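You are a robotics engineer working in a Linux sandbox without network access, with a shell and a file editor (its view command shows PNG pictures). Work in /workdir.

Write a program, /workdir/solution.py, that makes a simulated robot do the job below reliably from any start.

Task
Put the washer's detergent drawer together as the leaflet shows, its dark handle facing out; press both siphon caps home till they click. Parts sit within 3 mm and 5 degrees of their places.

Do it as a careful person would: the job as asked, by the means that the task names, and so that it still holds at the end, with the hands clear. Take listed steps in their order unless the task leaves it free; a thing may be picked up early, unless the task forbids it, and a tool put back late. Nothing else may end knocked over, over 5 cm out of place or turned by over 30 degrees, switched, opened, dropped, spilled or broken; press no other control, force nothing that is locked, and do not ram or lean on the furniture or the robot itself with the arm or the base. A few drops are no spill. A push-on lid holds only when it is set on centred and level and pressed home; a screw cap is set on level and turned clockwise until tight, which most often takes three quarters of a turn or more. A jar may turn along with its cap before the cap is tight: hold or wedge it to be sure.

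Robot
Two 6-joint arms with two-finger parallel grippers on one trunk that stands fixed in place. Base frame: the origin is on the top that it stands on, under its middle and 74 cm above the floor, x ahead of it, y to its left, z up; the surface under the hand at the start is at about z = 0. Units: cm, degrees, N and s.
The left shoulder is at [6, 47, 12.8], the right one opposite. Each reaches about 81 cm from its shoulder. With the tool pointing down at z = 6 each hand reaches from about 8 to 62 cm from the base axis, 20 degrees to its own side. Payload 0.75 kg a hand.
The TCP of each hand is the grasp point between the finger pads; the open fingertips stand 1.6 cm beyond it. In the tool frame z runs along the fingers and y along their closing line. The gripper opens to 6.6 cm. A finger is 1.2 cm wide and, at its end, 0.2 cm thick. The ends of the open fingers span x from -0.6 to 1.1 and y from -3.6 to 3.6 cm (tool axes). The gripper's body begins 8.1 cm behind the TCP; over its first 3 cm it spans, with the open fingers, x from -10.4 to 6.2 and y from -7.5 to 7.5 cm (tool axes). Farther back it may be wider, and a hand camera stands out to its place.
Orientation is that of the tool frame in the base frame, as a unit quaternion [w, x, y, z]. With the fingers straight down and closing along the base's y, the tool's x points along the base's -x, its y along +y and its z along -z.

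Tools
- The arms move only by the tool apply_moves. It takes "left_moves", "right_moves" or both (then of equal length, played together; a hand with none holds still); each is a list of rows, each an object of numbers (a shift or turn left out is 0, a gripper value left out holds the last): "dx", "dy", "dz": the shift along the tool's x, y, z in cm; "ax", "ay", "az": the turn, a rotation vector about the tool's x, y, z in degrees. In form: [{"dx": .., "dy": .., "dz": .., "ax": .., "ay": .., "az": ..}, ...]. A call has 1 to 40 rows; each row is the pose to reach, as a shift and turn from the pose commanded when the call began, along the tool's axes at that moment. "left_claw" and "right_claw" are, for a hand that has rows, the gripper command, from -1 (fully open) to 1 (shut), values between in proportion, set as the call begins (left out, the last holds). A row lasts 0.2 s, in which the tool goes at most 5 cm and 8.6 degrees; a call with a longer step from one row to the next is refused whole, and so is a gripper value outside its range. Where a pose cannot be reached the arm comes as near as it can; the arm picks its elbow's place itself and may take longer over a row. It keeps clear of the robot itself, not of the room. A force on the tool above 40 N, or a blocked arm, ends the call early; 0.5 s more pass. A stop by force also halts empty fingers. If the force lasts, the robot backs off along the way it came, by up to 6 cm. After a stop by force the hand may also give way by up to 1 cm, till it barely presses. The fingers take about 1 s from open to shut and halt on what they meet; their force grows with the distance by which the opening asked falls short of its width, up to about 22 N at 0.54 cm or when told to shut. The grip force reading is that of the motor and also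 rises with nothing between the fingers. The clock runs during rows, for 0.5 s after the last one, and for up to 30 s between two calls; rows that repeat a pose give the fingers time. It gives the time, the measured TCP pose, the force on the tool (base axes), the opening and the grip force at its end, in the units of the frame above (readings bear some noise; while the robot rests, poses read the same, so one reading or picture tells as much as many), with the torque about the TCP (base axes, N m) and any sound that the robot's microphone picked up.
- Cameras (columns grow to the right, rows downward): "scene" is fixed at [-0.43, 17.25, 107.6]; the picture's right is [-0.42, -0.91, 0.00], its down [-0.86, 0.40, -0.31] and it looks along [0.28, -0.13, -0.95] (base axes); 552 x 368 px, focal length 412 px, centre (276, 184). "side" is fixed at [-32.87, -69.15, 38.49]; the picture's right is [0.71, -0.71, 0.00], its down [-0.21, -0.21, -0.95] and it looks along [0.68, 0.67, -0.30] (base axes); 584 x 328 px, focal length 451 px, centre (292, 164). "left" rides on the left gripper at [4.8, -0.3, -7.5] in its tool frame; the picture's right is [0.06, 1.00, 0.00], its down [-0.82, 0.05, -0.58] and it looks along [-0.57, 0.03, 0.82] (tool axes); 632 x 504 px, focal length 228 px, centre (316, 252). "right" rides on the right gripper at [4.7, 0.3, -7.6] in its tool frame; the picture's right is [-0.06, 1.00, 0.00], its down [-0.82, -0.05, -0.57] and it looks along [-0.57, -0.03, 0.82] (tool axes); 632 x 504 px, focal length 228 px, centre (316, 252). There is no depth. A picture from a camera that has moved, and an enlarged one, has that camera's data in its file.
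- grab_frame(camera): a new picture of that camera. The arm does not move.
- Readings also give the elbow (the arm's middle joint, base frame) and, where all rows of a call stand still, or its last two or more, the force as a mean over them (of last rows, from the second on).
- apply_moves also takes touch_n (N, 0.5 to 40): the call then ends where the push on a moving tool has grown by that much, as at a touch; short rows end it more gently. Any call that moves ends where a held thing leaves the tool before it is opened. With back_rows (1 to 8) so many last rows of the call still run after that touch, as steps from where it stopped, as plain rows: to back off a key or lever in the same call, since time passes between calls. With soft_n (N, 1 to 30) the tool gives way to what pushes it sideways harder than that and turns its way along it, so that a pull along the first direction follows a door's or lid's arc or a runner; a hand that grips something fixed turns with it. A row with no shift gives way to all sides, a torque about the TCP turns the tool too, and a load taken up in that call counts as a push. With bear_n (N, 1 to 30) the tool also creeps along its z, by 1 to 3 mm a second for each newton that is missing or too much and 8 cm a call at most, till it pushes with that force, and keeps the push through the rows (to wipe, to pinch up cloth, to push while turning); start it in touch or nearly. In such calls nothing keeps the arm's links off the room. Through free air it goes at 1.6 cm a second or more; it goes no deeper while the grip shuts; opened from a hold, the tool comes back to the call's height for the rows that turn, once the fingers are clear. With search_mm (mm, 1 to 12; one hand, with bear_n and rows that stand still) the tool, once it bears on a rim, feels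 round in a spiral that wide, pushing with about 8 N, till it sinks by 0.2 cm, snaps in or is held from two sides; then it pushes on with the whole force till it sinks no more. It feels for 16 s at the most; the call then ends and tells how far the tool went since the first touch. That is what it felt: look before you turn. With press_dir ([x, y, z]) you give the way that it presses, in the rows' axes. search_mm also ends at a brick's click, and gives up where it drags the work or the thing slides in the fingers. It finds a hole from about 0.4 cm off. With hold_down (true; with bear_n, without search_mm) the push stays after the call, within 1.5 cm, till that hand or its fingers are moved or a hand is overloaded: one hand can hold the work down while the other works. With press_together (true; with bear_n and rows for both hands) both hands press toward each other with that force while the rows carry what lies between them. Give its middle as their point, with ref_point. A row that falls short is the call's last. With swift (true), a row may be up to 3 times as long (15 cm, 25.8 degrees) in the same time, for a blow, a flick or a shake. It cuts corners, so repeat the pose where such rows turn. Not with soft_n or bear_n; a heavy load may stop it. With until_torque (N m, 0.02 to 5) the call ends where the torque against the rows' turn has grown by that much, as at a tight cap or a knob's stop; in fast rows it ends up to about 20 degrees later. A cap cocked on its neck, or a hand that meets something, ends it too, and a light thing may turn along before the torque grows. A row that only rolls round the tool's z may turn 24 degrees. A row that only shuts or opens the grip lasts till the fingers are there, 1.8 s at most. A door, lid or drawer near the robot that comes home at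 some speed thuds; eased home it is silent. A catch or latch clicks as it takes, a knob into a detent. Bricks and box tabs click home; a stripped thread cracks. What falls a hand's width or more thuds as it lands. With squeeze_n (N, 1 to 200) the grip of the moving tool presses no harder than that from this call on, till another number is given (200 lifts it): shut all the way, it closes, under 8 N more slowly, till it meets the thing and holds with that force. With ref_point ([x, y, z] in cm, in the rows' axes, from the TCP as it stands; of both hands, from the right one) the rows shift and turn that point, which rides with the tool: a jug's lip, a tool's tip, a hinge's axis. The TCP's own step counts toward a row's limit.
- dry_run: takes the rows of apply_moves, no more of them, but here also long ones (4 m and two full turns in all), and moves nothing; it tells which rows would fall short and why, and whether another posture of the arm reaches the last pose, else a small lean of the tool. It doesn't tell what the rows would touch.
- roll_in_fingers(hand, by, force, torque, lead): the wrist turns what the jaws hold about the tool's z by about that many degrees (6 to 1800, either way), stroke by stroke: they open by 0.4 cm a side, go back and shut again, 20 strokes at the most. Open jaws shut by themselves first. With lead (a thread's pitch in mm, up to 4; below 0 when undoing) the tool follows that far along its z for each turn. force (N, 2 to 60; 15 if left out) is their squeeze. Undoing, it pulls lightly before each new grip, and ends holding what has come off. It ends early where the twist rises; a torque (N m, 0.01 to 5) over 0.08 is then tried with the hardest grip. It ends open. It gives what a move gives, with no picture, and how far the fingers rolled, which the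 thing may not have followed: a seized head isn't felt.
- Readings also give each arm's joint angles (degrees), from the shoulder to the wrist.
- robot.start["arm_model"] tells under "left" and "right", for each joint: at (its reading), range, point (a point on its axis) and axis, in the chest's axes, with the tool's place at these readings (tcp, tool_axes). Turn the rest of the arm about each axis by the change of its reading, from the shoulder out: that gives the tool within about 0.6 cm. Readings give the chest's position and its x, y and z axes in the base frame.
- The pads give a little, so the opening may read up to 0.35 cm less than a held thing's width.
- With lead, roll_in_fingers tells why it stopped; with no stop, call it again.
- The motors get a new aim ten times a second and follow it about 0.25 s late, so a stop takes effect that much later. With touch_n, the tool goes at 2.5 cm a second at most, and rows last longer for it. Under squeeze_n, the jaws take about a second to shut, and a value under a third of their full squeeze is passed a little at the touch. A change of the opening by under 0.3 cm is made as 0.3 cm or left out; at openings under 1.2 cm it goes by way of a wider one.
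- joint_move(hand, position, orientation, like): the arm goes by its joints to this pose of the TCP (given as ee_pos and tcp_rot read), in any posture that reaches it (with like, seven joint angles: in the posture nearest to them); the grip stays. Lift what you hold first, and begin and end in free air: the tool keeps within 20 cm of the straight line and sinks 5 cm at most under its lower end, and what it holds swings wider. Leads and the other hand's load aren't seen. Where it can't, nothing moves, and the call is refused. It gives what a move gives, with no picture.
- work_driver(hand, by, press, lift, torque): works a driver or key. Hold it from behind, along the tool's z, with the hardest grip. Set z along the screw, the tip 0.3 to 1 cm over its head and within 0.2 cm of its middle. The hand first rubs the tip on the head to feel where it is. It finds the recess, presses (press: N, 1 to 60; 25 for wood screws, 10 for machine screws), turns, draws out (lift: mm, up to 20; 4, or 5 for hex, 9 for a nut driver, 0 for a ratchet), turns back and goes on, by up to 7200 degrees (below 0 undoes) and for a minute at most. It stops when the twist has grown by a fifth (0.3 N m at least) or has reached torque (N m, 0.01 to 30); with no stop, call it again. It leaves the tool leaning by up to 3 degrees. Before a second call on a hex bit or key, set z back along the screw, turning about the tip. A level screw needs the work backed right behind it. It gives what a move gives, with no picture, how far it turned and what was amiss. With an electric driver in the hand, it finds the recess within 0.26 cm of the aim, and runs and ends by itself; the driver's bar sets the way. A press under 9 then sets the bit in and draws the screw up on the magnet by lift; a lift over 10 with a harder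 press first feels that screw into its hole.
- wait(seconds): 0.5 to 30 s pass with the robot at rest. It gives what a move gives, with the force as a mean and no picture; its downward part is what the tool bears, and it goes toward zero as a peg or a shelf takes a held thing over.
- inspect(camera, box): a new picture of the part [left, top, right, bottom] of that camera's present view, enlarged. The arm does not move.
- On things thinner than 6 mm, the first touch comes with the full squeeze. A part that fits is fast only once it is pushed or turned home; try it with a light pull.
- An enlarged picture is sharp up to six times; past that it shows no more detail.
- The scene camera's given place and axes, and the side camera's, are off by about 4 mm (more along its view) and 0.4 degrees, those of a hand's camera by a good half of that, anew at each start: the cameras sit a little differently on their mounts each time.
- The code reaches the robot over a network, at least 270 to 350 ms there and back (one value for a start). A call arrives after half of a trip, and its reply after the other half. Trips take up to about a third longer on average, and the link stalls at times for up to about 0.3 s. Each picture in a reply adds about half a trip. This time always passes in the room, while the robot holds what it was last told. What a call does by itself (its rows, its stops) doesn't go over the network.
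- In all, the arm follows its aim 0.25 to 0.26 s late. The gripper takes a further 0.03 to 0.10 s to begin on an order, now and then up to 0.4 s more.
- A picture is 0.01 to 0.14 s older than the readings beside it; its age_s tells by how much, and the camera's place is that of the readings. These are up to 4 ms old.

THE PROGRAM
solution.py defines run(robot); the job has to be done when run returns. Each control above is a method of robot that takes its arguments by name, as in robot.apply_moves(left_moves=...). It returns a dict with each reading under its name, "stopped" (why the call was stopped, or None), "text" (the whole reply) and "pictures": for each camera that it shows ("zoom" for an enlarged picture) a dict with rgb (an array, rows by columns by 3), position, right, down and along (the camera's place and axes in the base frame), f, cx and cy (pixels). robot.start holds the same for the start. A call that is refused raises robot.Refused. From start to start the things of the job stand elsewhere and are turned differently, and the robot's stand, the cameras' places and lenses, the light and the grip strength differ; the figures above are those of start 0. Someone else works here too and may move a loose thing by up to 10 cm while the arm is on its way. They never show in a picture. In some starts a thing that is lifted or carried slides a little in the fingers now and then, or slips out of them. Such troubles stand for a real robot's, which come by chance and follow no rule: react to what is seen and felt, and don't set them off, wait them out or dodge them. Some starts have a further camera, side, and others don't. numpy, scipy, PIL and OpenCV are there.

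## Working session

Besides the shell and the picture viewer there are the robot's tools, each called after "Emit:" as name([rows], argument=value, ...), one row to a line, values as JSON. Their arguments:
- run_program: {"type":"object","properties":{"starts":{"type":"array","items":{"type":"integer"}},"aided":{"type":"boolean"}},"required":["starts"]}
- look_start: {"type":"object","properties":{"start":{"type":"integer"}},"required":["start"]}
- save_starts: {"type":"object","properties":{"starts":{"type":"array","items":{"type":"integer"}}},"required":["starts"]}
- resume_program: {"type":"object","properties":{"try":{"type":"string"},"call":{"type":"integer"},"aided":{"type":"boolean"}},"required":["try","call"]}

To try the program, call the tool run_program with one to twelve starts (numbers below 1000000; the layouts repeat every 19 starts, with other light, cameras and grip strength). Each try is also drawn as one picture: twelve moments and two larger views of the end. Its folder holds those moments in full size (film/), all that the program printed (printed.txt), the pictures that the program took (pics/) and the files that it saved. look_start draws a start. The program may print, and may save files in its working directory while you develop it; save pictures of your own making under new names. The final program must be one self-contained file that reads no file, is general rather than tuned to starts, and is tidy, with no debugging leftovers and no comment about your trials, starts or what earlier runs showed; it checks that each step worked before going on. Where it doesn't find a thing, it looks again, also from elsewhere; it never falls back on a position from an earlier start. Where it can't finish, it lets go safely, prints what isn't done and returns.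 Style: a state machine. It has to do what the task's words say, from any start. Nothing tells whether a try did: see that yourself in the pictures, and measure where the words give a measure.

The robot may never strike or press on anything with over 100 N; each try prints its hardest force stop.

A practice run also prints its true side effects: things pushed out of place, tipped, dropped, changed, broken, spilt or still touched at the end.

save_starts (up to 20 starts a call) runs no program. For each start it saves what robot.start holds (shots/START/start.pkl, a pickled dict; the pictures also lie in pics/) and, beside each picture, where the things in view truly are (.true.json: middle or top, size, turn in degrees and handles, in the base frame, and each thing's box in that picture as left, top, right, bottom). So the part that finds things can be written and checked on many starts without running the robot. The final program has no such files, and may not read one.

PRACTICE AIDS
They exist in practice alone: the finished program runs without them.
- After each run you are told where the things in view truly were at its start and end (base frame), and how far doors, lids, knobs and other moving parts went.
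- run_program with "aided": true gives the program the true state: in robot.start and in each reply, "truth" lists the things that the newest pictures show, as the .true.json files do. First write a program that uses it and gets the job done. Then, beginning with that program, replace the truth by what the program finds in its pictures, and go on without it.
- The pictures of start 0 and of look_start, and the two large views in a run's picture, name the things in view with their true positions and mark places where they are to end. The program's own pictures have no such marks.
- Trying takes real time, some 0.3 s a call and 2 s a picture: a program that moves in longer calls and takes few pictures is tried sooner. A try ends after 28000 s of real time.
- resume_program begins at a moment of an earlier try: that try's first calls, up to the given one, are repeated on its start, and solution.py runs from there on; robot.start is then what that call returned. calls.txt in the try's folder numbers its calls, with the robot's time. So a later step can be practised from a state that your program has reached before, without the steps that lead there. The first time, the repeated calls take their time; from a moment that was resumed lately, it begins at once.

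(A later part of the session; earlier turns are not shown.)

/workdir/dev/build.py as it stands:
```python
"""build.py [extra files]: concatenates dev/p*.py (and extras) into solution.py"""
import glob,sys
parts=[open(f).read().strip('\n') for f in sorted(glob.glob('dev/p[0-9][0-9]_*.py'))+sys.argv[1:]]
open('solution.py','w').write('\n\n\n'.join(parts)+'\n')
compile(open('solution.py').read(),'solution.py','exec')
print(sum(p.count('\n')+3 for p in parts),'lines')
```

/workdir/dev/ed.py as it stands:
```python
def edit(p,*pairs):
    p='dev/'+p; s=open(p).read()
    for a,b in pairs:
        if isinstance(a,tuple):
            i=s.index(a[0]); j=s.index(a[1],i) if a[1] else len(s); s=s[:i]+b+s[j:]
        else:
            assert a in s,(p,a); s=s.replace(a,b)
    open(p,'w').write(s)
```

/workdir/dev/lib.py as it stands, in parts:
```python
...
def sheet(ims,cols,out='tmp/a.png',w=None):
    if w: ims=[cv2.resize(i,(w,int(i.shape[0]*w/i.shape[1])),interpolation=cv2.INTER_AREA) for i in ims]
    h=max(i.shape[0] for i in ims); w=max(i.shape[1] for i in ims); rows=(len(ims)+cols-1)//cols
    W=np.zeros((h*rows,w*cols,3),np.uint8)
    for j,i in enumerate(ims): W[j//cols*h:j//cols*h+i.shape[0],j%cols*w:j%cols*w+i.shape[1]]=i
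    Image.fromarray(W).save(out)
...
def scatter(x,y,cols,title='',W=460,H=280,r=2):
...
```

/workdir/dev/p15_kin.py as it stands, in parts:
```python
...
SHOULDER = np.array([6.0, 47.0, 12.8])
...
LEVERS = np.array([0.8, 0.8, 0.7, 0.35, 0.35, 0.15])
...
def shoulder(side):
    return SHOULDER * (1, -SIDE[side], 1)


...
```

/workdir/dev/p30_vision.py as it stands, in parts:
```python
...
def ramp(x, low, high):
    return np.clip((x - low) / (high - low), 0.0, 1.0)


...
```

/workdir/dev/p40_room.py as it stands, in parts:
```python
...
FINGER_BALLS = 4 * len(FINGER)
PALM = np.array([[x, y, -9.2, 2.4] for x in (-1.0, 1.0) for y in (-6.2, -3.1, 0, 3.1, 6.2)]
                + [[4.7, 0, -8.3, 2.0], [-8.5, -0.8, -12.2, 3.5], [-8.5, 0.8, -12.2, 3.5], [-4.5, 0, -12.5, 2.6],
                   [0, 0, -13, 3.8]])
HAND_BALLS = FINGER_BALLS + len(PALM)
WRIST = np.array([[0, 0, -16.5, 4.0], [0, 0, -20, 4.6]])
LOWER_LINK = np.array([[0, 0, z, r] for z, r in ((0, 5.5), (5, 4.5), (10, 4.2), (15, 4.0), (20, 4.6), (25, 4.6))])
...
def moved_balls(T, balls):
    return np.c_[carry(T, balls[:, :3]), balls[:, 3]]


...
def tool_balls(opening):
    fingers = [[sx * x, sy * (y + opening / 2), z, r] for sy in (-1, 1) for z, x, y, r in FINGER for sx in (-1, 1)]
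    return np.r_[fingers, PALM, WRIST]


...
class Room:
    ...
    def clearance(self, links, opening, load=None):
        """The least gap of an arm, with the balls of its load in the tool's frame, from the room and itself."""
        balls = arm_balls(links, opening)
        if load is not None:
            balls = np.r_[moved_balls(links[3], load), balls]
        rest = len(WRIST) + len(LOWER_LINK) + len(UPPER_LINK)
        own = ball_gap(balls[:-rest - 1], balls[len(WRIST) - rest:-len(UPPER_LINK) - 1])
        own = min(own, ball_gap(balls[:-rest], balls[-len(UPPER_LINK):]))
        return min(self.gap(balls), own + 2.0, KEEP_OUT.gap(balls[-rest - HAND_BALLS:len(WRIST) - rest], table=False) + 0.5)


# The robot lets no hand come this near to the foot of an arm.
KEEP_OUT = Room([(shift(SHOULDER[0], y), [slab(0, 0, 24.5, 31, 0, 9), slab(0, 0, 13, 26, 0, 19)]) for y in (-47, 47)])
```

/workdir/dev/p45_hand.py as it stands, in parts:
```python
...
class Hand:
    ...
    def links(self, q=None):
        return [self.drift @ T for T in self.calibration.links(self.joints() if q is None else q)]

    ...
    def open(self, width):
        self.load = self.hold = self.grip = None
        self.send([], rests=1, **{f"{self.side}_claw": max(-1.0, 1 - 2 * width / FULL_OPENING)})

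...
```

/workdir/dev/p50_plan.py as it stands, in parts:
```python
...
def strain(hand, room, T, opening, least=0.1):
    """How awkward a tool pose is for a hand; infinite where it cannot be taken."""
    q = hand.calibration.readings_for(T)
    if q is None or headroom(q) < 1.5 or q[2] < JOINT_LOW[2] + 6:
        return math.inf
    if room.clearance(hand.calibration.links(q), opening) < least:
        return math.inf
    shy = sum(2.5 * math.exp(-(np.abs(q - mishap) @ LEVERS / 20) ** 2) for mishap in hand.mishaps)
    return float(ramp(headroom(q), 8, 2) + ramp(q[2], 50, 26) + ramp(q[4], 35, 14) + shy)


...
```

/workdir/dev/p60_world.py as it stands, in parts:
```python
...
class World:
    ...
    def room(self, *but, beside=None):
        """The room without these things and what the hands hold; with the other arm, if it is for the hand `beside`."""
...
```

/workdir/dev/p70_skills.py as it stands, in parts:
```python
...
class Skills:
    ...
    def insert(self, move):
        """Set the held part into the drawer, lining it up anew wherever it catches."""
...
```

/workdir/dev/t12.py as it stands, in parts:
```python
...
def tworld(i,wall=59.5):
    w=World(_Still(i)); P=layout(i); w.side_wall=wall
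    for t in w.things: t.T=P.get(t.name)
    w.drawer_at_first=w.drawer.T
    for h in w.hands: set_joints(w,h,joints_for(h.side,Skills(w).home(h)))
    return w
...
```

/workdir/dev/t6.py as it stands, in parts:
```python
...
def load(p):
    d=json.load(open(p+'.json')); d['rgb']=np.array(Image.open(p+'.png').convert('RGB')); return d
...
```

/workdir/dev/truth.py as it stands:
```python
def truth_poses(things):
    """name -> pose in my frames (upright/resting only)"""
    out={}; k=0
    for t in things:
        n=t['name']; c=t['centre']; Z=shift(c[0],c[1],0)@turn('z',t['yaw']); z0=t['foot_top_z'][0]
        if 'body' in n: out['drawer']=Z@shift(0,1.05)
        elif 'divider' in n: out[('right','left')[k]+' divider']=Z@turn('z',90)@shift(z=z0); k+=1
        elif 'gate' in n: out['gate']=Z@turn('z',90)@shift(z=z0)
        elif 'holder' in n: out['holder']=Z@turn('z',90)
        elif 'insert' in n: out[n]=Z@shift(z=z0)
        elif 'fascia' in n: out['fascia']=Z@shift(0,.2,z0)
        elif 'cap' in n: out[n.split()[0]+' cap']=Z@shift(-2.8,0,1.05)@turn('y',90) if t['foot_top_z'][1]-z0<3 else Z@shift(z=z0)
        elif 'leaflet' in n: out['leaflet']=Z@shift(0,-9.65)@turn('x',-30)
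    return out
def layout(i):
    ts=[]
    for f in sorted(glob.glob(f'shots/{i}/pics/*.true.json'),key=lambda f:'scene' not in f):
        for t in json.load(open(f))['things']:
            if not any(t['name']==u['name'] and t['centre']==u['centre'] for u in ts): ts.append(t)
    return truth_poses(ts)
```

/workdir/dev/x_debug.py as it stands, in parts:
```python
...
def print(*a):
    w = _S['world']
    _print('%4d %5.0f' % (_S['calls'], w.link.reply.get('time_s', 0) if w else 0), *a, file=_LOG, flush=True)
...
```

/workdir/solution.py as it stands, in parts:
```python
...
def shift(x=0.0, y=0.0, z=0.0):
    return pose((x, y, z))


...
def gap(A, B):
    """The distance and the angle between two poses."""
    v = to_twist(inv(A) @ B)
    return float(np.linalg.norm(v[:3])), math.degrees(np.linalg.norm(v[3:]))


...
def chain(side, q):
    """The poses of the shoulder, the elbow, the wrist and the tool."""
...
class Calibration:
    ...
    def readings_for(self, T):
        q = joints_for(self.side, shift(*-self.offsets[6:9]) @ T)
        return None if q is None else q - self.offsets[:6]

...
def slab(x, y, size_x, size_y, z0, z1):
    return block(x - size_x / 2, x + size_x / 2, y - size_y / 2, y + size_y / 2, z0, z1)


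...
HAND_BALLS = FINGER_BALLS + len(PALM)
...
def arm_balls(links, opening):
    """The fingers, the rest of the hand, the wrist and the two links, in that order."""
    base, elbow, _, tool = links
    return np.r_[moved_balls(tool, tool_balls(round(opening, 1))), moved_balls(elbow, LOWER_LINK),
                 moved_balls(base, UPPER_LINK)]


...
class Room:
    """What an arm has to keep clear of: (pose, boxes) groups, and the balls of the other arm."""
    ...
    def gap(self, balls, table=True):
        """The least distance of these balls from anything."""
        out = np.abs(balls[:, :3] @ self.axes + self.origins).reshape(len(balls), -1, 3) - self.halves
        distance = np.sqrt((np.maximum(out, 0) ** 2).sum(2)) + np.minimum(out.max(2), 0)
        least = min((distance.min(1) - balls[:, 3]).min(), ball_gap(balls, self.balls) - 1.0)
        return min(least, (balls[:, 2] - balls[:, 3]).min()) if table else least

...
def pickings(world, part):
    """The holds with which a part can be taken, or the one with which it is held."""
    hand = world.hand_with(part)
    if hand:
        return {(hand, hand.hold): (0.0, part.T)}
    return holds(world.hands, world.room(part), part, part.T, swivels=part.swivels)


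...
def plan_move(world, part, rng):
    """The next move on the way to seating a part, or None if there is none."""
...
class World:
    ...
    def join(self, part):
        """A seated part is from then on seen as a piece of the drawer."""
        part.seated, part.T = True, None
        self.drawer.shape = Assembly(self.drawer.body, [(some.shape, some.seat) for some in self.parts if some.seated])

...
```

```bash
cd /workdir; cat dev/p80_machine.py dev/x_dry.py dev/t12.py; ls dev runs | tr '\n' ' '
```

```text
# ----------------------------------------------------------------------------
# The job, as a state machine: each state does its work and names the next
# ----------------------------------------------------------------------------

MOST_SETBACKS, MOST_MOVES, MOST_PRESSES = 7, 12, 3


class Job:
    """Setbacks, moves and presses are counted for the part in hand; `clicks` were heard before its turn."""

    def __init__(self, robot):
        self.world = World(robot)
        self.skills = Skills(self.world)
        self.to_do, self.move = list(self.world.parts), None
        self.setbacks = self.moves = self.presses = self.clicks = 0

    @property
    def part(self):
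        return self.to_do[0]

    def run(self):
        state = self.clear_view
        while state:
            try:
                state = state()
            except Trouble as trouble:
                print(f"Setback: {trouble}.")
                self.setbacks += 1
                state = self.recover if self.setbacks <= MOST_SETBACKS and self.to_do else self.stand_down

    def clear_view(self):
        for hand in self.world.hands:
            hand.step(self.skills.home(hand), pace=0.8, rests=1)
        return self.survey

    def survey(self):
        world = self.world
        self.skills.go_home()
        ready = all(hand.calibration.is_done() for hand in world.hands)
        needed = [world.drawer, world.leaflet] + ([self.part] if ready else [])
        for thing in world.survey(needed):
            if (ready or thing in needed) and not self.skills.search(thing) and thing in needed:
                raise Trouble(f"cannot find the {thing.name}")
        self.skills.go_home()
        return self.calibrate if not ready else self.press if self.part.seated else self.plan

    def calibrate(self):
        world = self.world
        hand, was = next(hand for hand in world.hands if not hand.calibration.is_done()), world.drawer.T
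        self.skills.calibrate(hand)
        self.skills.go_home(hand)
        if not world.confirm(world.drawer, was, doubtful=False) or gap(was, world.drawer.T)[0] > 0.5:
            hand.calibration.sightings.clear()
            raise Trouble("the drawer has moved")
        world.drawer_at_first = world.drawer.T
        if hand.side == "left":
            world.find_side_wall(hand)
        return self.survey

    def plan(self):
        if self.part.face and not self.part.examined:
            self.skills.examine(self.part)
        self.move, self.moves = plan_move(self.world, self.part, self.skills.rng), self.moves + 1
        if self.move is None or self.moves > MOST_MOVES:
            raise Trouble(f"no hand can bring the {self.part.name} to its place")
        return self.take

    def take(self):
        if self.move.hand.load is None:
            self.skills.take(self.move)
        return {"seat": self.insert, "park": self.park, "shove": self.shove}[self.move.purpose]

    def park(self):
        self.skills.lift(self.move.hand)
        self.skills.touch_down(self.move)
        if self.move.thing.stands:
            self.skills.let_go(self.move.hand)
            self.move.thing.T = self.move.end
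        else:
            self.skills.lift(self.move.hand)
        return self.survey

    def shove(self):
        self.skills.shove(self.move)
        return self.survey

    def insert(self):
        self.skills.lift(self.move.hand)
        self.skills.insert(self.move)
        return self.release

    def release(self):
        if not self.skills.release(self.move):
            self.skills.retake(self.move)
            raise Trouble(f"the {self.part.name} did not sit in its place")
        self.world.join(self.part)
        return self.press if self.part.wants_press else self.next_part

    def press(self):
        if self.world.link.clicks == self.clicks:
            self.skills.press(self.part)
            self.presses += 1
        self.part.wants_press = self.world.link.clicks == self.clicks
        return self.survey if self.part.wants_press and self.presses < MOST_PRESSES else self.next_part

    def next_part(self):
        self.to_do.pop(0)
        self.setbacks, self.moves, self.presses, self.clicks = 0, 0, 0, self.world.link.clicks
        return self.survey if self.to_do else self.stand_down

    def recover(self):
        for hand in self.world.hands:
            if not self.skills.is_home(hand):
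                hand.mishaps.append(hand.joints())
                self.skills.get_clear(hand)
        return self.survey

    def stand_down(self):
        """Put down whatever is still held, take the hands away, and tell what is not done."""
        world, skills = self.world, self.skills
        for hand in world.hands:
            with contextlib.suppress(Trouble):
                skills.get_clear(hand)
                if hand.load is not None:
                    skills.put_away(hand)
            with contextlib.suppress(Trouble):
                skills.go_home(hand)
        undone = [f"the {part.name} is not in" if not part.seated else f"the {part.name} has not clicked"
                  for part in world.parts if not part.seated or part.wants_press]
        print("Not done: " + "; ".join(undone) + "." if undone else "The drawer is put together.")


def run(robot):
    Job(robot).run()
import pickle
def run(robot):
    w = World(robot); sk = Skills(w); w.side_wall = 90; seed = int(abs(robot.start['left_ft_force'][0]) * 1000 + abs(robot.start['right_ft_force'][1]) * 77); rng = np.random.default_rng(seed)
    for h in w.hands: h.step(sk.home(h), pace=0.8, rests=1)
    room, out = w.room(), []
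    for n in range(700):
        h = w.hands[n % 2]
        while True:
            p = (rng.uniform(-5, 32), -SIDE[h.side] * rng.uniform(-15, 58), rng.uniform(1, 28) if rng.random() < 0.5 else rng.uniform(1, 8))
            q = joints_for(h.side, pose(p) @ tool_down(rng.uniform(0, 360), rng.uniform(0, 65)) @ turn('z', rng.uniform(0, 360)))
            if q is not None and headroom(q) > 1 and -1 < room.clearance(chain(h.side, q), 6.6) < 7 and Room([(shift(z=-99), FURNITURE)]).gap(arm_balls(chain(h.side, q), 6.6)) > 0: break
        path = [h.command + (q - h.command) * t for t in 1 - np.linspace(1, 0, 41)[1:] ** 1.6]
        back = inv(chain(h.side, h.command)[3]); tw = [to_twist(back @ chain(h.side, x)[3]) for x in path]
        rows = [dict(zip(("dx", "dy", "dz", "ax", "ay", "az"), map(float, np.r_[v[:3], np.degrees(v[3:])]))) for v in tw]
        try: r = robot.dry_run(**{f'{h.side}_moves': rows}); out.append((h.side, np.array(path), r['text']))
        except robot.Refused as e: out.append((h.side, np.array(path), 'REFUSED ' + str(e)))
    pickle.dump(out, open('dry.pkl', 'wb'))
from rec import *
from rec import _Still
exec(open('dev/truth.py').read())
def tworld(i,wall=59.5):
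    w=World(_Still(i)); P=layout(i); w.side_wall=wall
    for t in w.things: t.T=P.get(t.name)
    w.drawer_at_first=w.drawer.T
    for h in w.hands: set_joints(w,h,joints_for(h.side,Skills(w).home(h)))
    return w
if __name__=='__main__':
  for i in eval(sys.argv[1]):
    w=tworld(i,float(sys.argv[2])); rng=np.random.default_rng(0); s=''; t0=time.time()
    for p in w.parts:
        s+=' |'
        for k in range(4):
            m=plan_move(w,p,rng)
            if m is None: s+=' NONE'; break
            s+=f" {m.hand.side[0]}{m.cost:.1f}"
            if m.purpose=='shove': s+='(shove %.1f %.0f)'%(np.linalg.norm(carry(m.end,m.thing.shape.middle)-m.thing.middle()),gap(m.start,m.end)[1])
            elif m.thing is not p: s+='(%s)'%m.thing.name
            m.thing.T=m.end
            if m.purpose=='seat': s+='/e%.0f'%m.hand.calibration.readings_for(m.end@m.grip.T)[2]; break
        w.join(p)
    print(i,place_of(w.drawer,w.drawer.T).round(),s,'%.0fs'%(time.time()-t0),flush=True)
dev: bak21 build.py ed.py lg.sh lib.py meas0.py misses.py mos.py old_020.py old_021.py old_022.py p00_head.py p10_geom.py p15_kin.py p17_calib.py p20_shapes.py p25_things.py p30_vision.py p35_find.py p40_room.py p45_hand.py p50_plan.py p60_world.py p70_skills.py p80_machine.py rec.py sc.py seatrel.py sheetlog.py t1.py t10.py t11.py t12.py t13.py t14.py t15.py t16.py t17.py t18.py t2.py t20.py t21.py t22.py t23.py t24.py t25.py t26.py t27.py t28.py t29.py t3.py t30.py t31.py t32.py t33.py t34.py t35.py t36.py t4.py t5.py t6.py t7.py t8.py t9.py truth.py vs.py x_base.py x_collect.py x_debug.py x_dry.py x_repeat.py x_servo.py  runs: 002_start1 003_start1 004_start1 005_start1 006_start1 007_start1 008_start1 009_start7 010_start1 010_start20 010_start39 011_start1 011_start10 011_start20 011_start9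 012_start1 012_start20 012_start9 013_start39 013_start7 014_start19 014_start21 014_start22 014_start23 014_start24 014_start25 014_start26 014_start27 014_start28 014_start29 015_start20 015_start30 015_start31 015_start32 015_start33 015_start34 015_start35 015_start36 015_start37 016_start0 016_start5 017_start0 017_start12 017_start5 017_start6 018_start12 018_start6 019_start6 020_start0 020_start13 020_start14 020_start17 020_start5 020_start6 021_start0 021_start1 021_start13 021_start2 021_start3 021_start4 021_start5 021_start7 022_start1 022_start10 022_start13 022_start18 022_start2 022_start3 022_start4 022_start8 023_start0 023_start1 023_start7 
```

```bash
cd /workdir; cat dev/t35.py dev/t36.py; ls -la runs/023_start*/ | head -40; cat dev/p25_things.py
```

```text
from lib import *
import re
D=[x for f in sorted(glob.glob('runs/023_*/dry.pkl')) for x in pickle.load(open(f,'rb'))]
B=[];F=[];J=[]
for side,path,t in D:
    m=re.search(r'short: row (\d+).*\(row (\d+): ([^;]*);',t)
    k=int(m[1])-1 if m else 40
    F+=[(side,q) for q in path[max(0,k-12):max(0,k-2):3]] if m else [(side,path[-1])]
    if m: (B if 'body' in m[3] else J).append((side,path[k],m[3],path[k-1]))
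print(len(B),len(F),collections.Counter(j[2] for j in J))
for j in J[:14]: print(j[0],j[1].round(),j[2][:8])
pickle.dump((B,F),open('tmp/BF.pkl','wb'))
def feats(side,q):
    L=chain(side,q); b=arm_balls(L,6.6); s=shoulder(side); hand=b[:HAND_BALLS+2]; low=b[HAND_BALLS+2:-4]
    return dict(base=Room([(np.eye(4),[x for x in FURNITURE[2:] if x[0,1]*s[1]>0])]).gap(hand,False),trunk=Room([(np.eye(4),FURNITURE[:2])]).gap(b[:-4],False),upper=ball_gap(hand,b[-4:]),
      lower=ball_gap(hand[:-2],low[:-1]),sh=ball_gap(hand,np.array([[*s,0]])),elbow=q[2],waist=q[0],pitch=q[4],lift=q[1])
FB=[feats(*b[:2]) for b in B]; FF=[feats(*f) for f in F]
ims=[]
for a,b in (('base','sh'),('elbow','pitch'),('trunk','waist'),('upper','sh'),('lower','pitch'),('elbow','base')):
    ims.append(scatter(np.array([f[a] for f in FF+FB]),np.array([f[b] for f in FF+FB]),[(0,170,0)]*len(FF)+[(255,0,0)]*len(FB),b+' vs '+a,W=560,H=400))
sheet(ims,3)
from lib import *
from scipy.optimize import differential_evolution
B,F=pickle.load(open('tmp/BF.pkl','rb'))
B=[b for b in B if abs(b[1][0])+abs(b[1][5])<170 or b[1][2]>135]
def balls(side,q):
    b=arm_balls(chain(side,q),4.7)[:HAND_BALLS+2].copy(); b[:,:2]=np.abs(b[:,:2]-shoulder(side)[:2]); return b
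XB=np.array([balls(b[0],b[3]) for b in B]); XF=np.array([balls(*f) for f in F if f[1][2]>110])
def g(X,p):
    r=[]
    for sx,sy,top in (p[:3],p[3:6]):
        o=X[...,:3]-(sx,sy,top); r.append((np.sqrt((np.maximum(o,0)**2).sum(2))+np.minimum(o.max(2),0)-X[...,3]).min(1))
    return np.minimum(*r)
f=lambda p:8*np.clip(g(XB,p)+0.3,0,2).mean()+np.clip(-g(XF,p),0,3).mean()
r=differential_evolution(f,[(8,16),(8,16),(0,10),(4,13),(4,13),(6,28)],seed=0,maxiter=25,popsize=8); print(r.x,len(XB),len(XF))
for p in (r.x,[13,13,4,9,9,16]):
  print(np.percentile(g(XB,p),(5,50,80,90,95,99)),(g(XF,p)<0).mean(),g(np.array([balls('right',np.array(q)) for q in ([-26.,0.1,145.7,33.5,75.5,-156.6],[-45,-13.6,150.1,28.9,93.8,-116.6])]),p))
for b,x in zip(B,g(XB,r.x)):
    if x>0.8: print(b[0],b[1].round(),round(x,1),chain(b[0],b[1])[3][:3,3].round())
runs/023_start0/:
total 2748
drwxr-xr-x  4 agent agent    4096 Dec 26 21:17 .
drwxr-xr-x 75 agent agent    4096 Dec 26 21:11 ..
-rw-r--r--  1 agent agent   13694 Jan  1  1970 calls.txt
-rw-r--r--  1 agent agent 1414962 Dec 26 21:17 dry.pkl
drwxr-xr-x  2 agent agent    4096 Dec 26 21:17 film
-rw-r--r--  1 agent agent 1260499 Jan  1  1970 film.png
drwxr-xr-x  2 agent agent    4096 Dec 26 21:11 pics
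-rw-r--r--  1 agent agent       0 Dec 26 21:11 printed.txt
-rw-r--r--  1 agent agent  101835 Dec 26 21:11 solution.py

runs/023_start1/:
total 2712
drwxr-xr-x  4 agent agent    4096 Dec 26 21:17 .
drwxr-xr-x 75 agent agent    4096 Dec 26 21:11 ..
-rw-r--r--  1 agent agent   13675 Jan  1  1970 calls.txt
-rw-r--r--  1 agent agent 1412420 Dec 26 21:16 dry.pkl
drwxr-xr-x  2 agent agent    4096 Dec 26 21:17 film
-rw-r--r--  1 agent agent 1228450 Jan  1  1970 film.png
drwxr-xr-x  2 agent agent    4096 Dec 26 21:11 pics
-rw-r--r--  1 agent agent       0 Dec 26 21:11 printed.txt
-rw-r--r--  1 agent agent  101835 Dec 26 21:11 solution.py

runs/023_start7/:
total 2628
drwxr-xr-x  4 agent agent    4096 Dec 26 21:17 .
drwxr-xr-x 75 agent agent    4096 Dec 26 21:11 ..
-rw-r--r--  1 agent agent   13710 Jan  1  1970 calls.txt
-rw-r--r--  1 agent agent 1414293 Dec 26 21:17 dry.pkl
drwxr-xr-x  2 agent agent    4096 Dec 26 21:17 film
-rw-r--r--  1 agent agent 1135277 Jan  1  1970 film.png
drwxr-xr-x  2 agent agent    4096 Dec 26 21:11 pics
-rw-r--r--  1 agent agent       0 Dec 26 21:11 printed.txt
-rw-r--r--  1 agent agent  101835 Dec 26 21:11 solution.py
# ----------------------------------------------------------------------------
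# The things of the job
# ----------------------------------------------------------------------------

FLOOR, RIM, LEDGE = 0.4, 4.4, 0.8
DIVIDER_X, BAY_X = 2.7, {"blue": 0.0, "green": 5.5}
POST_Y, POST_TOP, INSERT_Y, GATE_X, GATE_Y, PEG_Y, PEG_TOP = 6.2, 3.5, -4.0, -5.68, 1.0, -10.95, 3.2
CAP_RADIUS, CAP_LENGTH, PLATE_HEIGHT = 1.05, 5.6, 5.8
HOLDER_FLOOR, HOLDER_PITCH = 0.8, 4.5
LEAFLET_LEAN, LEAFLET_DEPTH = 30.0, 19.0
FINGERTIP, FULL_OPENING = 1.6, 6.6
HALF_TURN = turn("z", 180)
SWIVELS = (0, -14, 14, -28, 28)


def tool_down(yaw, lean=0.0):
    """The tool pointing down; a lean moves the wrist toward `yaw` and raises the camera's side."""
    return turn("z", yaw) @ turn("y", 180 + lean)


def with_tip_at(tip, attitude):
    return pose(tip) @ attitude @ shift(z=-FINGERTIP)


class Grip:
    """A tool pose in a thing's frame, and the width that the fingers close on."""

    def __init__(self, T, width):
        self.T, self.width = T, width
        self.wide, self.loose = min(FULL_OPENING, width + 2.6), min(FULL_OPENING, width + 1.4)


def top_grips(place, width, leans):
    """Grips across the y of `place`, with the lower corner of the fingertips at its origin."""
    leans = sorted({sign * lean for lean in leans for sign in (-1, 1)})
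    return [Grip(place @ with_tip_at(0.6 * abs(math.sin(math.radians(lean))) * UP, tool_down(yaw, lean)), width)
            for lean in leans for yaw in (0, 180)]


# The side that tells which way round a part lies: its normal, dark spots on lighter ground, and the turn that hides it.
Face = collections.namedtuple("Face", "normal spots ground backward")


class Node:
    """Something with a pose: a camera, or a thing."""

    def __init__(self, T=None):
        self.T = None if T is None else T.copy()


class Thing(Node):
    """Something on the table. Its pose is None while it is not known.

    `rest` is its pose when it rests at the origin, `twins` are the turns that leave it
    alike, and `lookalikes` the moves that leave its outline much alike. It is sought
    within the range of `yaws`.
    """

    def __init__(self, name, shape, grips=(), rest=np.eye(4), twins=(np.eye(4),), lookalikes=(), yaws=(0, 180)):
        super().__init__()
        self.name, self.shape, self.body, self.grips = name, shape, shape, grips
        self.rest, self.twins, self.lookalikes, self.yaws = rest, twins, lookalikes, yaws
        self.radius = np.linalg.norm(np.ptp(shape.bounds, axis=0)) / 2

    def middle(self):
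        return carry(self.T, self.shape.middle)


class Part(Thing):
    """A thing that goes into the drawer.

    `seat` is its place in the drawer's frame, `hurdles` are the heights above that at which
    it has to get through something narrow, and `bias` is the way off its seat in which that is easiest.
    The fingers open at the height `let_go`. `swivels` are the angles by which closing fingers may
    turn it on the table.
    """

    def __init__(self, name, shape, grips, seat, hurdles, let_go=0.0, swivels=(0,), face=None, bias=np.eye(4), **more):
        super().__init__(name, shape, grips, **more)
        self.seat, self.hurdles, self.bias, self.let_go = seat, hurdles, bias, let_go
        self.swivels, self.face = swivels, face
        self.seated = self.examined = self.lifted = False
        self.wants_press = bool(shape.rods)
        self.stands = self.rest[2, 3] != HOLDER_FLOOR
        (x0, y0, _), (x1, y1, _) = shape.bounds
        self.feet = np.array([[x0, 0, 0], [x1, 0, 0], [0, y0, 0], [0, y1, 0]])


def make_drawer():
    """Origin under the middle of the tub; y runs from the front to the back."""
    tub = [block(-8.5, -8.2, -10, 10, 0, RIM), block(8.2, 8.5, -10, 10, 0, RIM),
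           block(-8.2, 8.2, -10, -9.7, 0, RIM), block(-8.2, 8.2, 9.7, 10, 0, RIM),
           block(-7, 7, -12.1, -10, 0, LEDGE)]
    hiders = [block(-8.2, 8.2, -9.7, 9.7, 0, FLOOR), slab(-3.4, GATE_Y, 0.8, 1.0, 0, RIM),
              slab(-7.9, GATE_Y, 0.6, 1.0, 0, RIM)]
    hiders += [slab(x, y, 1.0, 0.6, 0, RIM - 0.05) for x in (-DIVIDER_X, DIVIDER_X) for y in (-9.4, 9.4)]
    hiders += [slab(x, POST_Y, 1.0, 1.0, 0, POST_TOP) for x in BAY_X.values()]
    hiders += [slab(x, INSERT_Y + y, 3.2, 0.3, 0, 1.2) for x in BAY_X.values() for y in (-2.9, 2.9)]
    hiders += [slab(x, PEG_Y, 0.9, 0.9, 0, PEG_TOP) for x in (-5, 5)]
    marks = [(slab(x, 1.9, 2.4, 1.4, 0, FLOOR + 0.02), UP, colour) for colour, x in BAY_X.items()]
    marks += [(slab(x, 0, 0.23, 17.6, 0, FLOOR + 0.02), UP, "line") for x in (-DIVIDER_X, DIVIDER_X)]
    places = [shift(x, y, RIM - 1.2) @ turn("z", 90) for x, y in ((-8.35, -3), (-8.35, 4), (8.35, 1.5))]
    places += [shift(x, y, RIM - 1.2) for x in (-5.6, 0) for y in (-9.85, 9.85)]
    grips = [grip for place in places for grip in top_grips(place, 0.3, (0, 15, 30))]
    lookalikes = [shift(y=-1.0), HALF_TURN, shift(y=-1.0) @ HALF_TURN, shift(y=-2.1) @ HALF_TURN]
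    return Thing("drawer", Shape("white", tub, hiders, marks=marks, step=0.3), grips, lookalikes=lookalikes, yaws=(0, 360))


def make_leaflet():
    """A sheet that leans back toward its y."""
    shape = Shape("white", [block(-21, 21, 0, 0.2, 0, 30.4)], step=0.6)
    return Thing("leaflet", shape, rest=turn("x", -LEAFLET_LEAN), yaws=(-135, -45))


def make_holder():
    bars = [slab(0, y + side, 10, 0.8, 0, 2.2) for y in (-HOLDER_PITCH, 0, HOLDER_PITCH) for side in (-0.6, 0.6)]
    return Thing("holder", Shape("wood", hiders=[slab(0, 0, 10, 12, 0, HOLDER_FLOOR)] + bars))


def make_plate(name, colour, length, tab, seat):
    cuts = [slab(x, 0, 0.8, 0.4, -0.02, 0.4) for x in (-length / 2 + 0.05, length / 2 - 0.05)]
    shape = Shape(colour, [slab(0, 0, length, 0.3, 0, 4.0), slab(0, 0, tab, 0.3, 4.0, PLATE_HEIGHT)],
                  step=0.25 if length > 10 else 0.12, blanks=cuts)
    grips = top_grips(shift(z=4.35), 0.3, (0, 12, 24, 36))
    return Part(name, shape, grips, seat, [RIM - FLOOR], rest=shift(z=HOLDER_FLOOR), twins=(np.eye(4), HALF_TURN),
                lookalikes=[shift(x=x * length) for x in (-0.12, -0.06, 0.06, 0.12)])


def make_insert(name, colour):
    walls = [slab(x, 0, 0.28, 5.4, 0, 3.8) for x in (-2.31, 2.31)]
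    walls += [slab(0, y, 4.34, 0.28, 0, 3.8) for y in (-2.56, 2.56)]
    hiders = [slab(0, 0, 4.4, 4.9, 0, 0.3), slab(0, 0, 4.4, 0.4, 0, 3.8)]
    shape = Shape(colour, walls + [slab(0, 0, 2.6, 0.4, 3.8, 5.8)], hiders, step=0.15)
    grips = top_grips(shift(z=4.25), 0.4, (0, 12, 24, 36, 46, 55))
    grips += top_grips(shift(z=2.2) @ turn("z", 90), 4.9, (46, 55, 62))
    seat = shift(BAY_X[colour], INSERT_Y, FLOOR)
    return Part(name, shape, grips, seat, [PLATE_HEIGHT, 0.75], swivels=SWIVELS, twins=(np.eye(4), HALF_TURN),
                lookalikes=[turn("z", 90)])


def make_fascia():
    """The handle is on the side of -y."""
    shape = Shape("white", [slab(0, 0, 19.0, 1.8, 0, 6.0)], [block(-5.5, 5.5, -1.3, -0.9, 3.0, 4.4)])
    grips = top_grips(shift(z=4.3), 1.8, (0, 12, 24, 36, 46))
    along = np.arange(-4.5, 5, 1.0)
    spots, ground = (np.array([[x, y, z] for x in along]) for y, z in ((-1.2, 3.9), (-0.92, 5.4)))
    face = Face(np.array([0, -1.0, 0]), spots, ground, HALF_TURN)
    return Part("fascia", shape, grips, shift(0, PEG_Y - 0.1, LEDGE), [RIM - LEDGE], swivels=SWIVELS, face=face,
                bias=shift(y=-0.1))


def make_cap(colour):
    """Origin in the middle of the mouth; z runs to the closed end, and x down when it lies."""
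    shape = Shape(colour, rods=[(0, 0, CAP_RADIUS, 0, CAP_LENGTH)], step=0.2)
    grips = [Grip(shift(z=4.3 if slant < 60 else 2.8) @ tool_down(yaw, lean) @ shift(z=0.55 - FINGERTIP), 2 * CAP_RADIUS)
             for slant in (40, 47, 54, 70, 90, 110, 130) for yaw, lean in ((0, -slant), (180, slant))]
    ring = np.array([[math.cos(a), math.sin(a), 0.0] for a in np.arange(12) * math.pi / 6])
    face = Face(-UP, 0.25 * ring, 0.83 * ring, shift(z=CAP_LENGTH) @ turn("x", 180))
    return Part(f"{colour} cap", shape, grips, shift(BAY_X[colour], POST_Y, FLOOR), [POST_TOP - FLOOR], 1.2, SWIVELS, face,
                rest=shift(-CAP_LENGTH / 2, 0, CAP_RADIUS) @ turn("y", 90), twins=[turn("z", a) for a in range(0, 360, 15)])


def make_parts():
    """The parts in the order of the leaflet."""
    dividers = [make_plate(f"{name} divider", "grey", 19.2, 4.0, shift(x, 0, FLOOR) @ turn("z", 90))
                for name, x in (("right", DIVIDER_X), ("left", -DIVIDER_X))]
    gate = make_plate("gate", "yellow", 4.8, 2.4, shift(GATE_X, GATE_Y, FLOOR))
    inserts = [make_insert("softener insert", "blue"), make_insert("bleach insert", "green")]
    return [make_cap("blue"), make_cap("green"), *dividers, gate, *inserts, make_fascia()]
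```

```bash
cd /workdir; cat > dev/t37.py <<'E'
from t12 import *
import solution as S
G=plan_move.__globals__
for i,wall,names in ((2,65.4,['right divider','left divider','gate']),(10,60.4,['fascia'])):
    w=tworld(i,wall)
    for p in w.parts:
        if p.name in names:
            ko=G['KEEP_OUT']; G['KEEP_OUT']=Room([(shift(z=-99),[slab(0,0,1,1,0,1)])])
            P=pickings(w,p); G['KEEP_OUT']=ko
            print(i,p.name,p.T[:3,3].round(1),len(P))
            for (h,g),(c,T) in sorted(P.items(),key=lambda x:x[1][0])[:8]:
                q=h.calibration.readings_for(T@g.T); b=arm_balls(chain(h.side,q),g.wide)[:HAND_BALLS+2]
                print('  ',h.side,round(c,1),q.round(),round(ko.gap(b,False),1))
        w.join(p)
E
python dev/build.py >/dev/null; cat dev/rec.py | head -30; python dev/t37.py; python dev/t36.py
```

```text
from lib import *
_K={}
def record(run):
    if run not in _K: _K[run]=pickle.load(open(f'runs/{run}/views.pkl','rb'))
    return _K[run]
def rview(run,n,fitted=True):
    k=record(run)[n]; T=k['fitted'] if fitted and 'fitted' in k else k['camera']
    rgb=cv2.imdecode(k['png'],1)
    v=View(dict(rgb=rgb,f=k['f'],cx=k['centre'][0]+.5,cy=k['centre'][1]+.5,position=T[:3,3],right=T[:3,0],down=T[:3,1],along=T[:3,2]))
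    v.blind=np.unpackbits(k['blind'])[:v.blind.size].reshape(v.blind.shape).astype(np.float32); v.k=k
    return v
def rthings(run,n,key='poses'):
    k=record(run)[n]; th={t.name:t for t in [make_drawer(),make_leaflet(),make_holder()]+make_parts()}
    for nm,T in k.get(key,k['before']).items(): th[nm].T=T
    return th
class _Still:
    Refused=RuntimeError
    def __init__(s,L): s.start=pickle.load(open(f'shots/{L}/start.pkl','rb'))
def set_joints(w,h,q):
    T=chain(h.side,q)[3]; w.link.reply=dict(w.link.reply); x,y,z,ww=Rotation.from_matrix(T[:3,:3]).as_quat()
    w.link.reply[h.side+'_ee_pos'],w.link.reply[h.side+'_tcp_rot']=T[:3,3],[ww,x,y,z]
def rworld(run,n,key='poses'):
    k=record(run)[n]; w=World(_Still(int(run.split('start')[1])%19))
    for t in w.things: t.T=k.get(key,k['before'])[t.name]
    for p in w.parts:
        if p.name in k['seated']: w.join(p)
    for i,h in enumerate(w.hands):
        set_joints(w,h,k['q'][i])
        ks=[v for v in record(run).values()][-60:]
        E=np.array([joints_for(h.side,v['tools'][i])-v['q'][i] for v in ks if joints_for(h.side,v['tools'][i]) is not None]); h.calibration.offsets[:6]=np.median(E,0)
2 right divider [10.6 26.3  0.8] 12
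   left 0.1 [ 65. -20. 143.  14.  57. -96.] -1.7
   left 0.1 [ 65. -20. 143.  14.  57. -96.] -1.7
   left 0.1 [ 65. -20. 143.  14.  57.  84.] -1.7
   left 0.1 [ 65. -20. 143.  14.  57.  84.] -1.7
   left 0.4 [ 53. -17. 144.  28.  60.  65.] -2.4
   left 0.4 [ 53. -17. 144.  28.  60.  65.] -2.4
   left 0.4 [  53.  -17.  144.   28.   60. -115.] -2.4
   left 0.4 [  53.  -17.  144.   28.   60. -115.] -2.4
2 left divider [14.7 18.3  0.8] 14
   left 0.1 [ 65.  -3. 126.  14.  57. -96.] 6.6
   left 0.1 [ 65.  -3. 126.  14.  57. -96.] 6.6
   left 0.1 [ 65.  -3. 126.  14.  57.  84.] 6.6
   left 0.1 [ 65.  -3. 126.  14.  57.  84.] 6.6
   left 0.4 [ 56.  -1. 127.  28.  60.  68.] 5.5
   left 0.4 [ 56.  -1. 127.  28.  60.  68.] 5.5
   left 0.4 [  56.   -1.  127.   28.   60. -112.] 5.5
   left 0.4 [  56.   -1.  127.   28.   60. -112.] 5.5
2 gate [12.6 22.3  0.8] 12
   left 0.1 [ 65. -11. 135.  15.  56. -96.] 2.3
   left 0.1 [ 65. -11. 135.  15.  56. -96.] 2.3
   left 0.1 [ 65. -11. 135.  15.  56.  84.] 2.3
   left 0.1 [ 65. -11. 135.  15.  56.  84.] 2.3
   left 0.4 [ 55.  -9. 136.  28.  59.  66.] 1.9
   left 0.4 [ 55.  -9. 136.  28.  59.  66.] 1.9
   left 0.4 [  55.   -9.  136.   28.   59. -114.] 1.9
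   left 0.4 [  55.   -9.  136.   28.   59. -114.] 1.9
10 fascia [ 17.1 -29.7   0. ] 12
   right 0.0 [  57.  -19.  144.    0.   55. -109.] -1.7
   right 0.0 [ 57. -19. 144.  -0.  55.  71.] -1.7
   right 0.1 [  46.  -15.  141.   12.   60. -126.] -1.9
   right 0.1 [ 46. -15. 141.  12.  60.  54.] -1.9
   right 0.4 [ 38.  -8. 138.  20.  67.  41.] -1.9
   right 0.4 [  38.   -8.  138.   20.   67. -139.] -1.9
   right 0.8 [ 70. -20. 146. -15.  54.  93.] -2.5
   right 0.8 [ 70. -20. 146. -15.  54. -87.] -2.5
[12.17 15.44  9.13  6.16 12.85 19.07] 192 2324
[-4.71 -1.65 -0.76 -0.53 -0.32 -0.11] 0.26247848537005164 [-1.5  -1.95]
[-3.44 -1.02  0.48  1.2   1.74  3.59] 0.18158347676419967 [-0.08 -2.96]
right [ 72.  10. 117. -35.  19. -79.] 16.1 [24. -3.  8.]
```

```bash
cd /workdir; cat > dev/t38.py <<'E'
from lib import *
from scipy.optimize import differential_evolution
B,F=pickle.load(open('tmp/BF.pkl','rb'))
B=[b for b in B if abs(b[1][0])+abs(b[1][5])<170 or b[1][2]>135]
def balls(side,q):
    b=arm_balls(chain(side,q),4.7)[:HAND_BALLS+2].copy(); b[:,:2]=np.abs(b[:,:2]-shoulder(side)[:2]); return b
B=[b for b in B if b[1][2]>125]
XB=np.array([balls(b[0],b[3]) for b in B]); XF=np.array([balls(*f) for f in F if f[1][2]>125])
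QB=np.array([b[3] for b in B]); QF=np.array([f[1] for f in F if f[1][2]>125])
def g(X,p,arg=False):
    r=[]
    for sx,sy,top in (p[:3],p[3:6]):
        o=X[...,:3]-(sx,sy,top); r.append((np.sqrt((np.maximum(o,0)**2).sum(2))+np.minimum(o.max(2),0)-X[...,3]))
    r=np.minimum(*r)
    return r.argmin(1) if arg else r.min(1)
p=[12.25,15.5,9,6.5,13,19]
gb,gf=g(XB,p),g(XF,p); ab,af=g(XB,p,1),g(XF,p,1)
ims=[scatter(np.r_[QF[:,0],QB[:,0]],np.clip(np.r_[gf,gb],-8,3),[(0,170,0)]*len(gf)+[(255,0,0)]*len(gb),'gap vs waist',W=760,H=500),
scatter(np.r_[af,ab]+np.random.rand(len(af)+len(ab))*.6,np.clip(np.r_[gf,gb],-8,3),[(0,170,0)]*len(gf)+[(255,0,0)]*len(gb),'gap vs ball',W=760,H=500)]
sheet(ims,2)
E
python dev/t38.py
```

```text
(no output)
```

View /workdir/tmp/a.png

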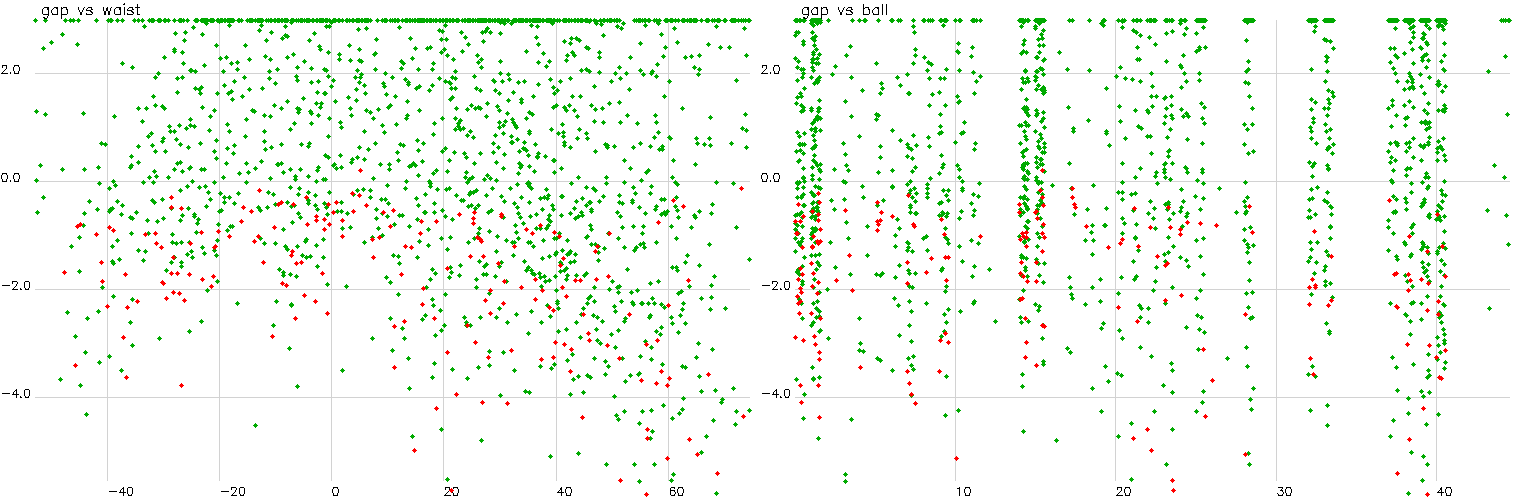

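```bash
cd /workdir; cat > tmp/e.py <<'E'
import sys; sys.path.insert(0,'dev')
from ed import edit
edit('p40_room.py',
("        return min(self.gap(balls), own + 2.0, KEEP_OUT.gap(balls[-rest - HAND_BALLS:len(WRIST) - rest], table=False) + 0.5)\n",
 "        return min(self.gap(balls), own + 2.0, 0.55 * (3.0 - intrusion(links, opening)))\n"),
("# The robot lets no hand come this near to the foot of an arm.\n","# Somewhere within these boxes about the feet of the arms, the robot lets a hand go no farther.\n"),
("for y in (-47, 47)])\n" if False else "KEEP_OUT = Room([(shift(SHOULDER[0], y), [slab(0, 0, 24.5, 31, 0, 9), slab(0, 0, 13, 26, 0, 19)]) for y in (-47, 47)])\n",
 """KEEP_OUT = Room([(shift(SHOULDER[0], y), [slab(0, 0, 24.5, 31, 0, 9), slab(0, 0, 13, 26, 0, 19)]) for y in (-47, 47)])


def intrusion(links, opening):
    return -KEEP_OUT.gap(moved_balls(links[3], tool_balls(round(opening, 1))), table=False)
"""),
("HAND_BALLS = FINGER_BALLS + len(PALM)\n",""))
edit('p50_plan.py',
("""    if room.clearance(hand.calibration.links(q), opening) < least:
        return math.inf
    shy = sum(2.5 * math.exp(-(np.abs(q - mishap) @ LEVERS / 20) ** 2) for mishap in hand.mishaps)
""","""    links = hand.calibration.links(q)
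    if room.clearance(links, opening) < least:
        return math.inf
    shy = sum(2.5 * math.exp(-(np.abs(q - mishap) @ LEVERS / 20) ** 2) for mishap in hand.mishaps)
    shy += 3 * ramp(intrusion(links, opening), -0.3, 3.0)
"""))
E
python tmp/e.py; grep -n "HAND_BALLS" dev/p*.py; grep -n "def ramp" -A4 dev/p*.py; python dev/build.py dev/x_debug.py; (python dev/t12.py "[2,10,18,8,0,5,6,7,9]" 60.4 > tmp/o1 &  python dev/t12.py "[1,3,4,11,12,13,14,15,16,17]" 59.5 > tmp/o2; wait); cat tmp/o1 tmp/o2
```

```text
dev/p30_vision.py:5:def ramp(x, low, high):
dev/p30_vision.py-6-    return np.clip((x - low) / (high - low), 0.0, 1.0)
dev/p30_vision.py-7-
dev/p30_vision.py-8-
dev/p30_vision.py-9-def likeness(rgb, colour):
2240 lines
2 [ 21.  -1. -70.]  | r5.4 r2.5/e96 | r4.4 r2.5/e116 | l4.6/e59 | l0.2/e88 | l0.2/e109 | r7.9 l2.1/e112 | l3.9(shove 4.0 24) r0.2/e107 | r3.7/e124 9s
10 [ 24.  -1. -98.]  | l4.7 l2.5/e101 | r4.1 r2.5/e120 | l0.6/e49 | l0.1/e78 | l0.0/e84 | r1.4/e93 | r1.1/e107 | r9.8 l5.3/e125 4s
18 [26. -0. 90.]  | r1.9(fascia) r7.3 l2.5/e83 | r7.9 l2.5/e97 | l0.2/e67 | r0.7(shove 3.9 0) l2.0/e50 | l0.6/e67 | r0.0/e64 | r0.2/e60 | r0.2/e64 15s
8 [  22.    7. -116.]  | r4.6 l2.5/e107 | r4.2 r2.5/e98 | l0.2/e80 | l0.0/e100 | l0.0/e102 | r5.3 l0.2/e110 | r3.7 l0.9/e110 | l3.6/e136 4s
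0 [ 23.  -3. -67.]  | r2.5/e108 | r4.9/e95 | l0.4/e52 | l0.2/e75 | l0.7/e84 | r0.4/e101 | r0.0/e102 | r1.7/e128 2s
5 [ 37.   3. -96.]  | r4.1 r2.6/e70 | r4.2 r2.6/e86 | l0.2/e62 | l0.0/e67 | l0.0/e72 | r0.2/e62 | r0.0/e65 | r0.2/e71 3s
6 [ 31.   3. -88.]  | r6.2 r2.5/e89 | r6.5 r2.5/e100 | l0.0/e62 | l0.0/e80 | l0.0/e86 | r0.2/e75 | r0.0/e78 | r1.5/e83 2s
7 [  29.   -3. -103.]  | r4.0/e110 | r2.5/e75 | l0.8/e44 | l0.0/e65 | l0.0/e71 | r7.5 r0.3/e91 | r0.0/e94 | r4.1 l1.4/e102 5s
9 [ 23.  -2. -77.]  | r4.1/e105 | r2.5/e112 | l0.3/e54 | l0.2/e76 | l0.2/e99 | r0.7/e107 | r0.2/e109 | r5.3 r3.5/e125 2s
1 [ 25.  -0. -81.]  | r2.6/e105 | r4.2 r2.5/e110 | l0.3/e57 | l0.0/e81 | l0.0/e89 | r0.7/e91 | r7.5 r0.2/e104 | r5.6 r3.6/e119 3s
3 [31.  1. 87.]  | r4.1 r2.5/e98 | r4.3 r2.5/e85 | l0.0/e74 | l0.1/e55 | l0.2/e63 | r0.2/e65 | r0.7/e62 | r4.8 r0.8/e45 4s
4 [  23.   -4. -172.]  | r4.2 r2.5/e132 | r4.2 r2.5/e116 | l1.7/e78 | l0.2/e74 | l0.5/e47 | r0.2/e67 | r0.7/e71 | r2.1/e47 3s
11 [ 32.   4. -94.]  | l4.0/e101 | r4.2 r2.6/e95 | l0.0/e64 | l0.0/e80 | l0.0/e85 | r0.2/e68 | r0.0/e71 | r1.6/e89 3s
12 [ 34.   3. -95.]  | r4.2 r2.6/e81 | r2.8/e102 | l0.1/e55 | l0.0/e73 | l0.0/e78 | r0.2/e68 | r0.0/e71 | r0.8/e90 2s
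13 [ 35.  -2. -89.]  | l4.2 l2.5/e60 | r4.1 r2.5/e107 | l1.3(shove 3.6 6) l1.2/e49 | l0.2/e53 | l0.0/e62 | r0.0/e69 | r0.0/e84 | r0.0/e80 8s
14 [ 30.  11. -89.]  | r3.0/e63 | r4.2 r2.5/e60 | l0.0/e88 | l0.0/e100 | l0.0/e105 | r0.7/e64 | r2.7/e94 | r3.3/e86 2s
15 [ 27.   7. -99.]  | r4.4 r2.5/e74 | r4.9 r2.5/e87 | l0.2/e77 | l0.0/e97 | l0.0/e102 | r1.6/e72 | r1.0/e101 | l1.2(shove 2.8 10) r9.7 l2.2/e132 4s
16 [ 37.  -1. -86.]  | r4.2 r2.6/e87 | r2.6/e100 | l0.8(shove 3.8 2) l0.9/e50 | l0.1/e54 | l0.0/e63 | r0.0/e60 | r0.0/e77 | r0.0/e74 6s
17 [32. -1. 91.]  | r2.5/e89 | r3.9/e75 | l0.0/e67 | l0.3/e55 | l0.2/e55 | r0.2/e69 | r0.7/e66 | r0.5/e48 1s
```

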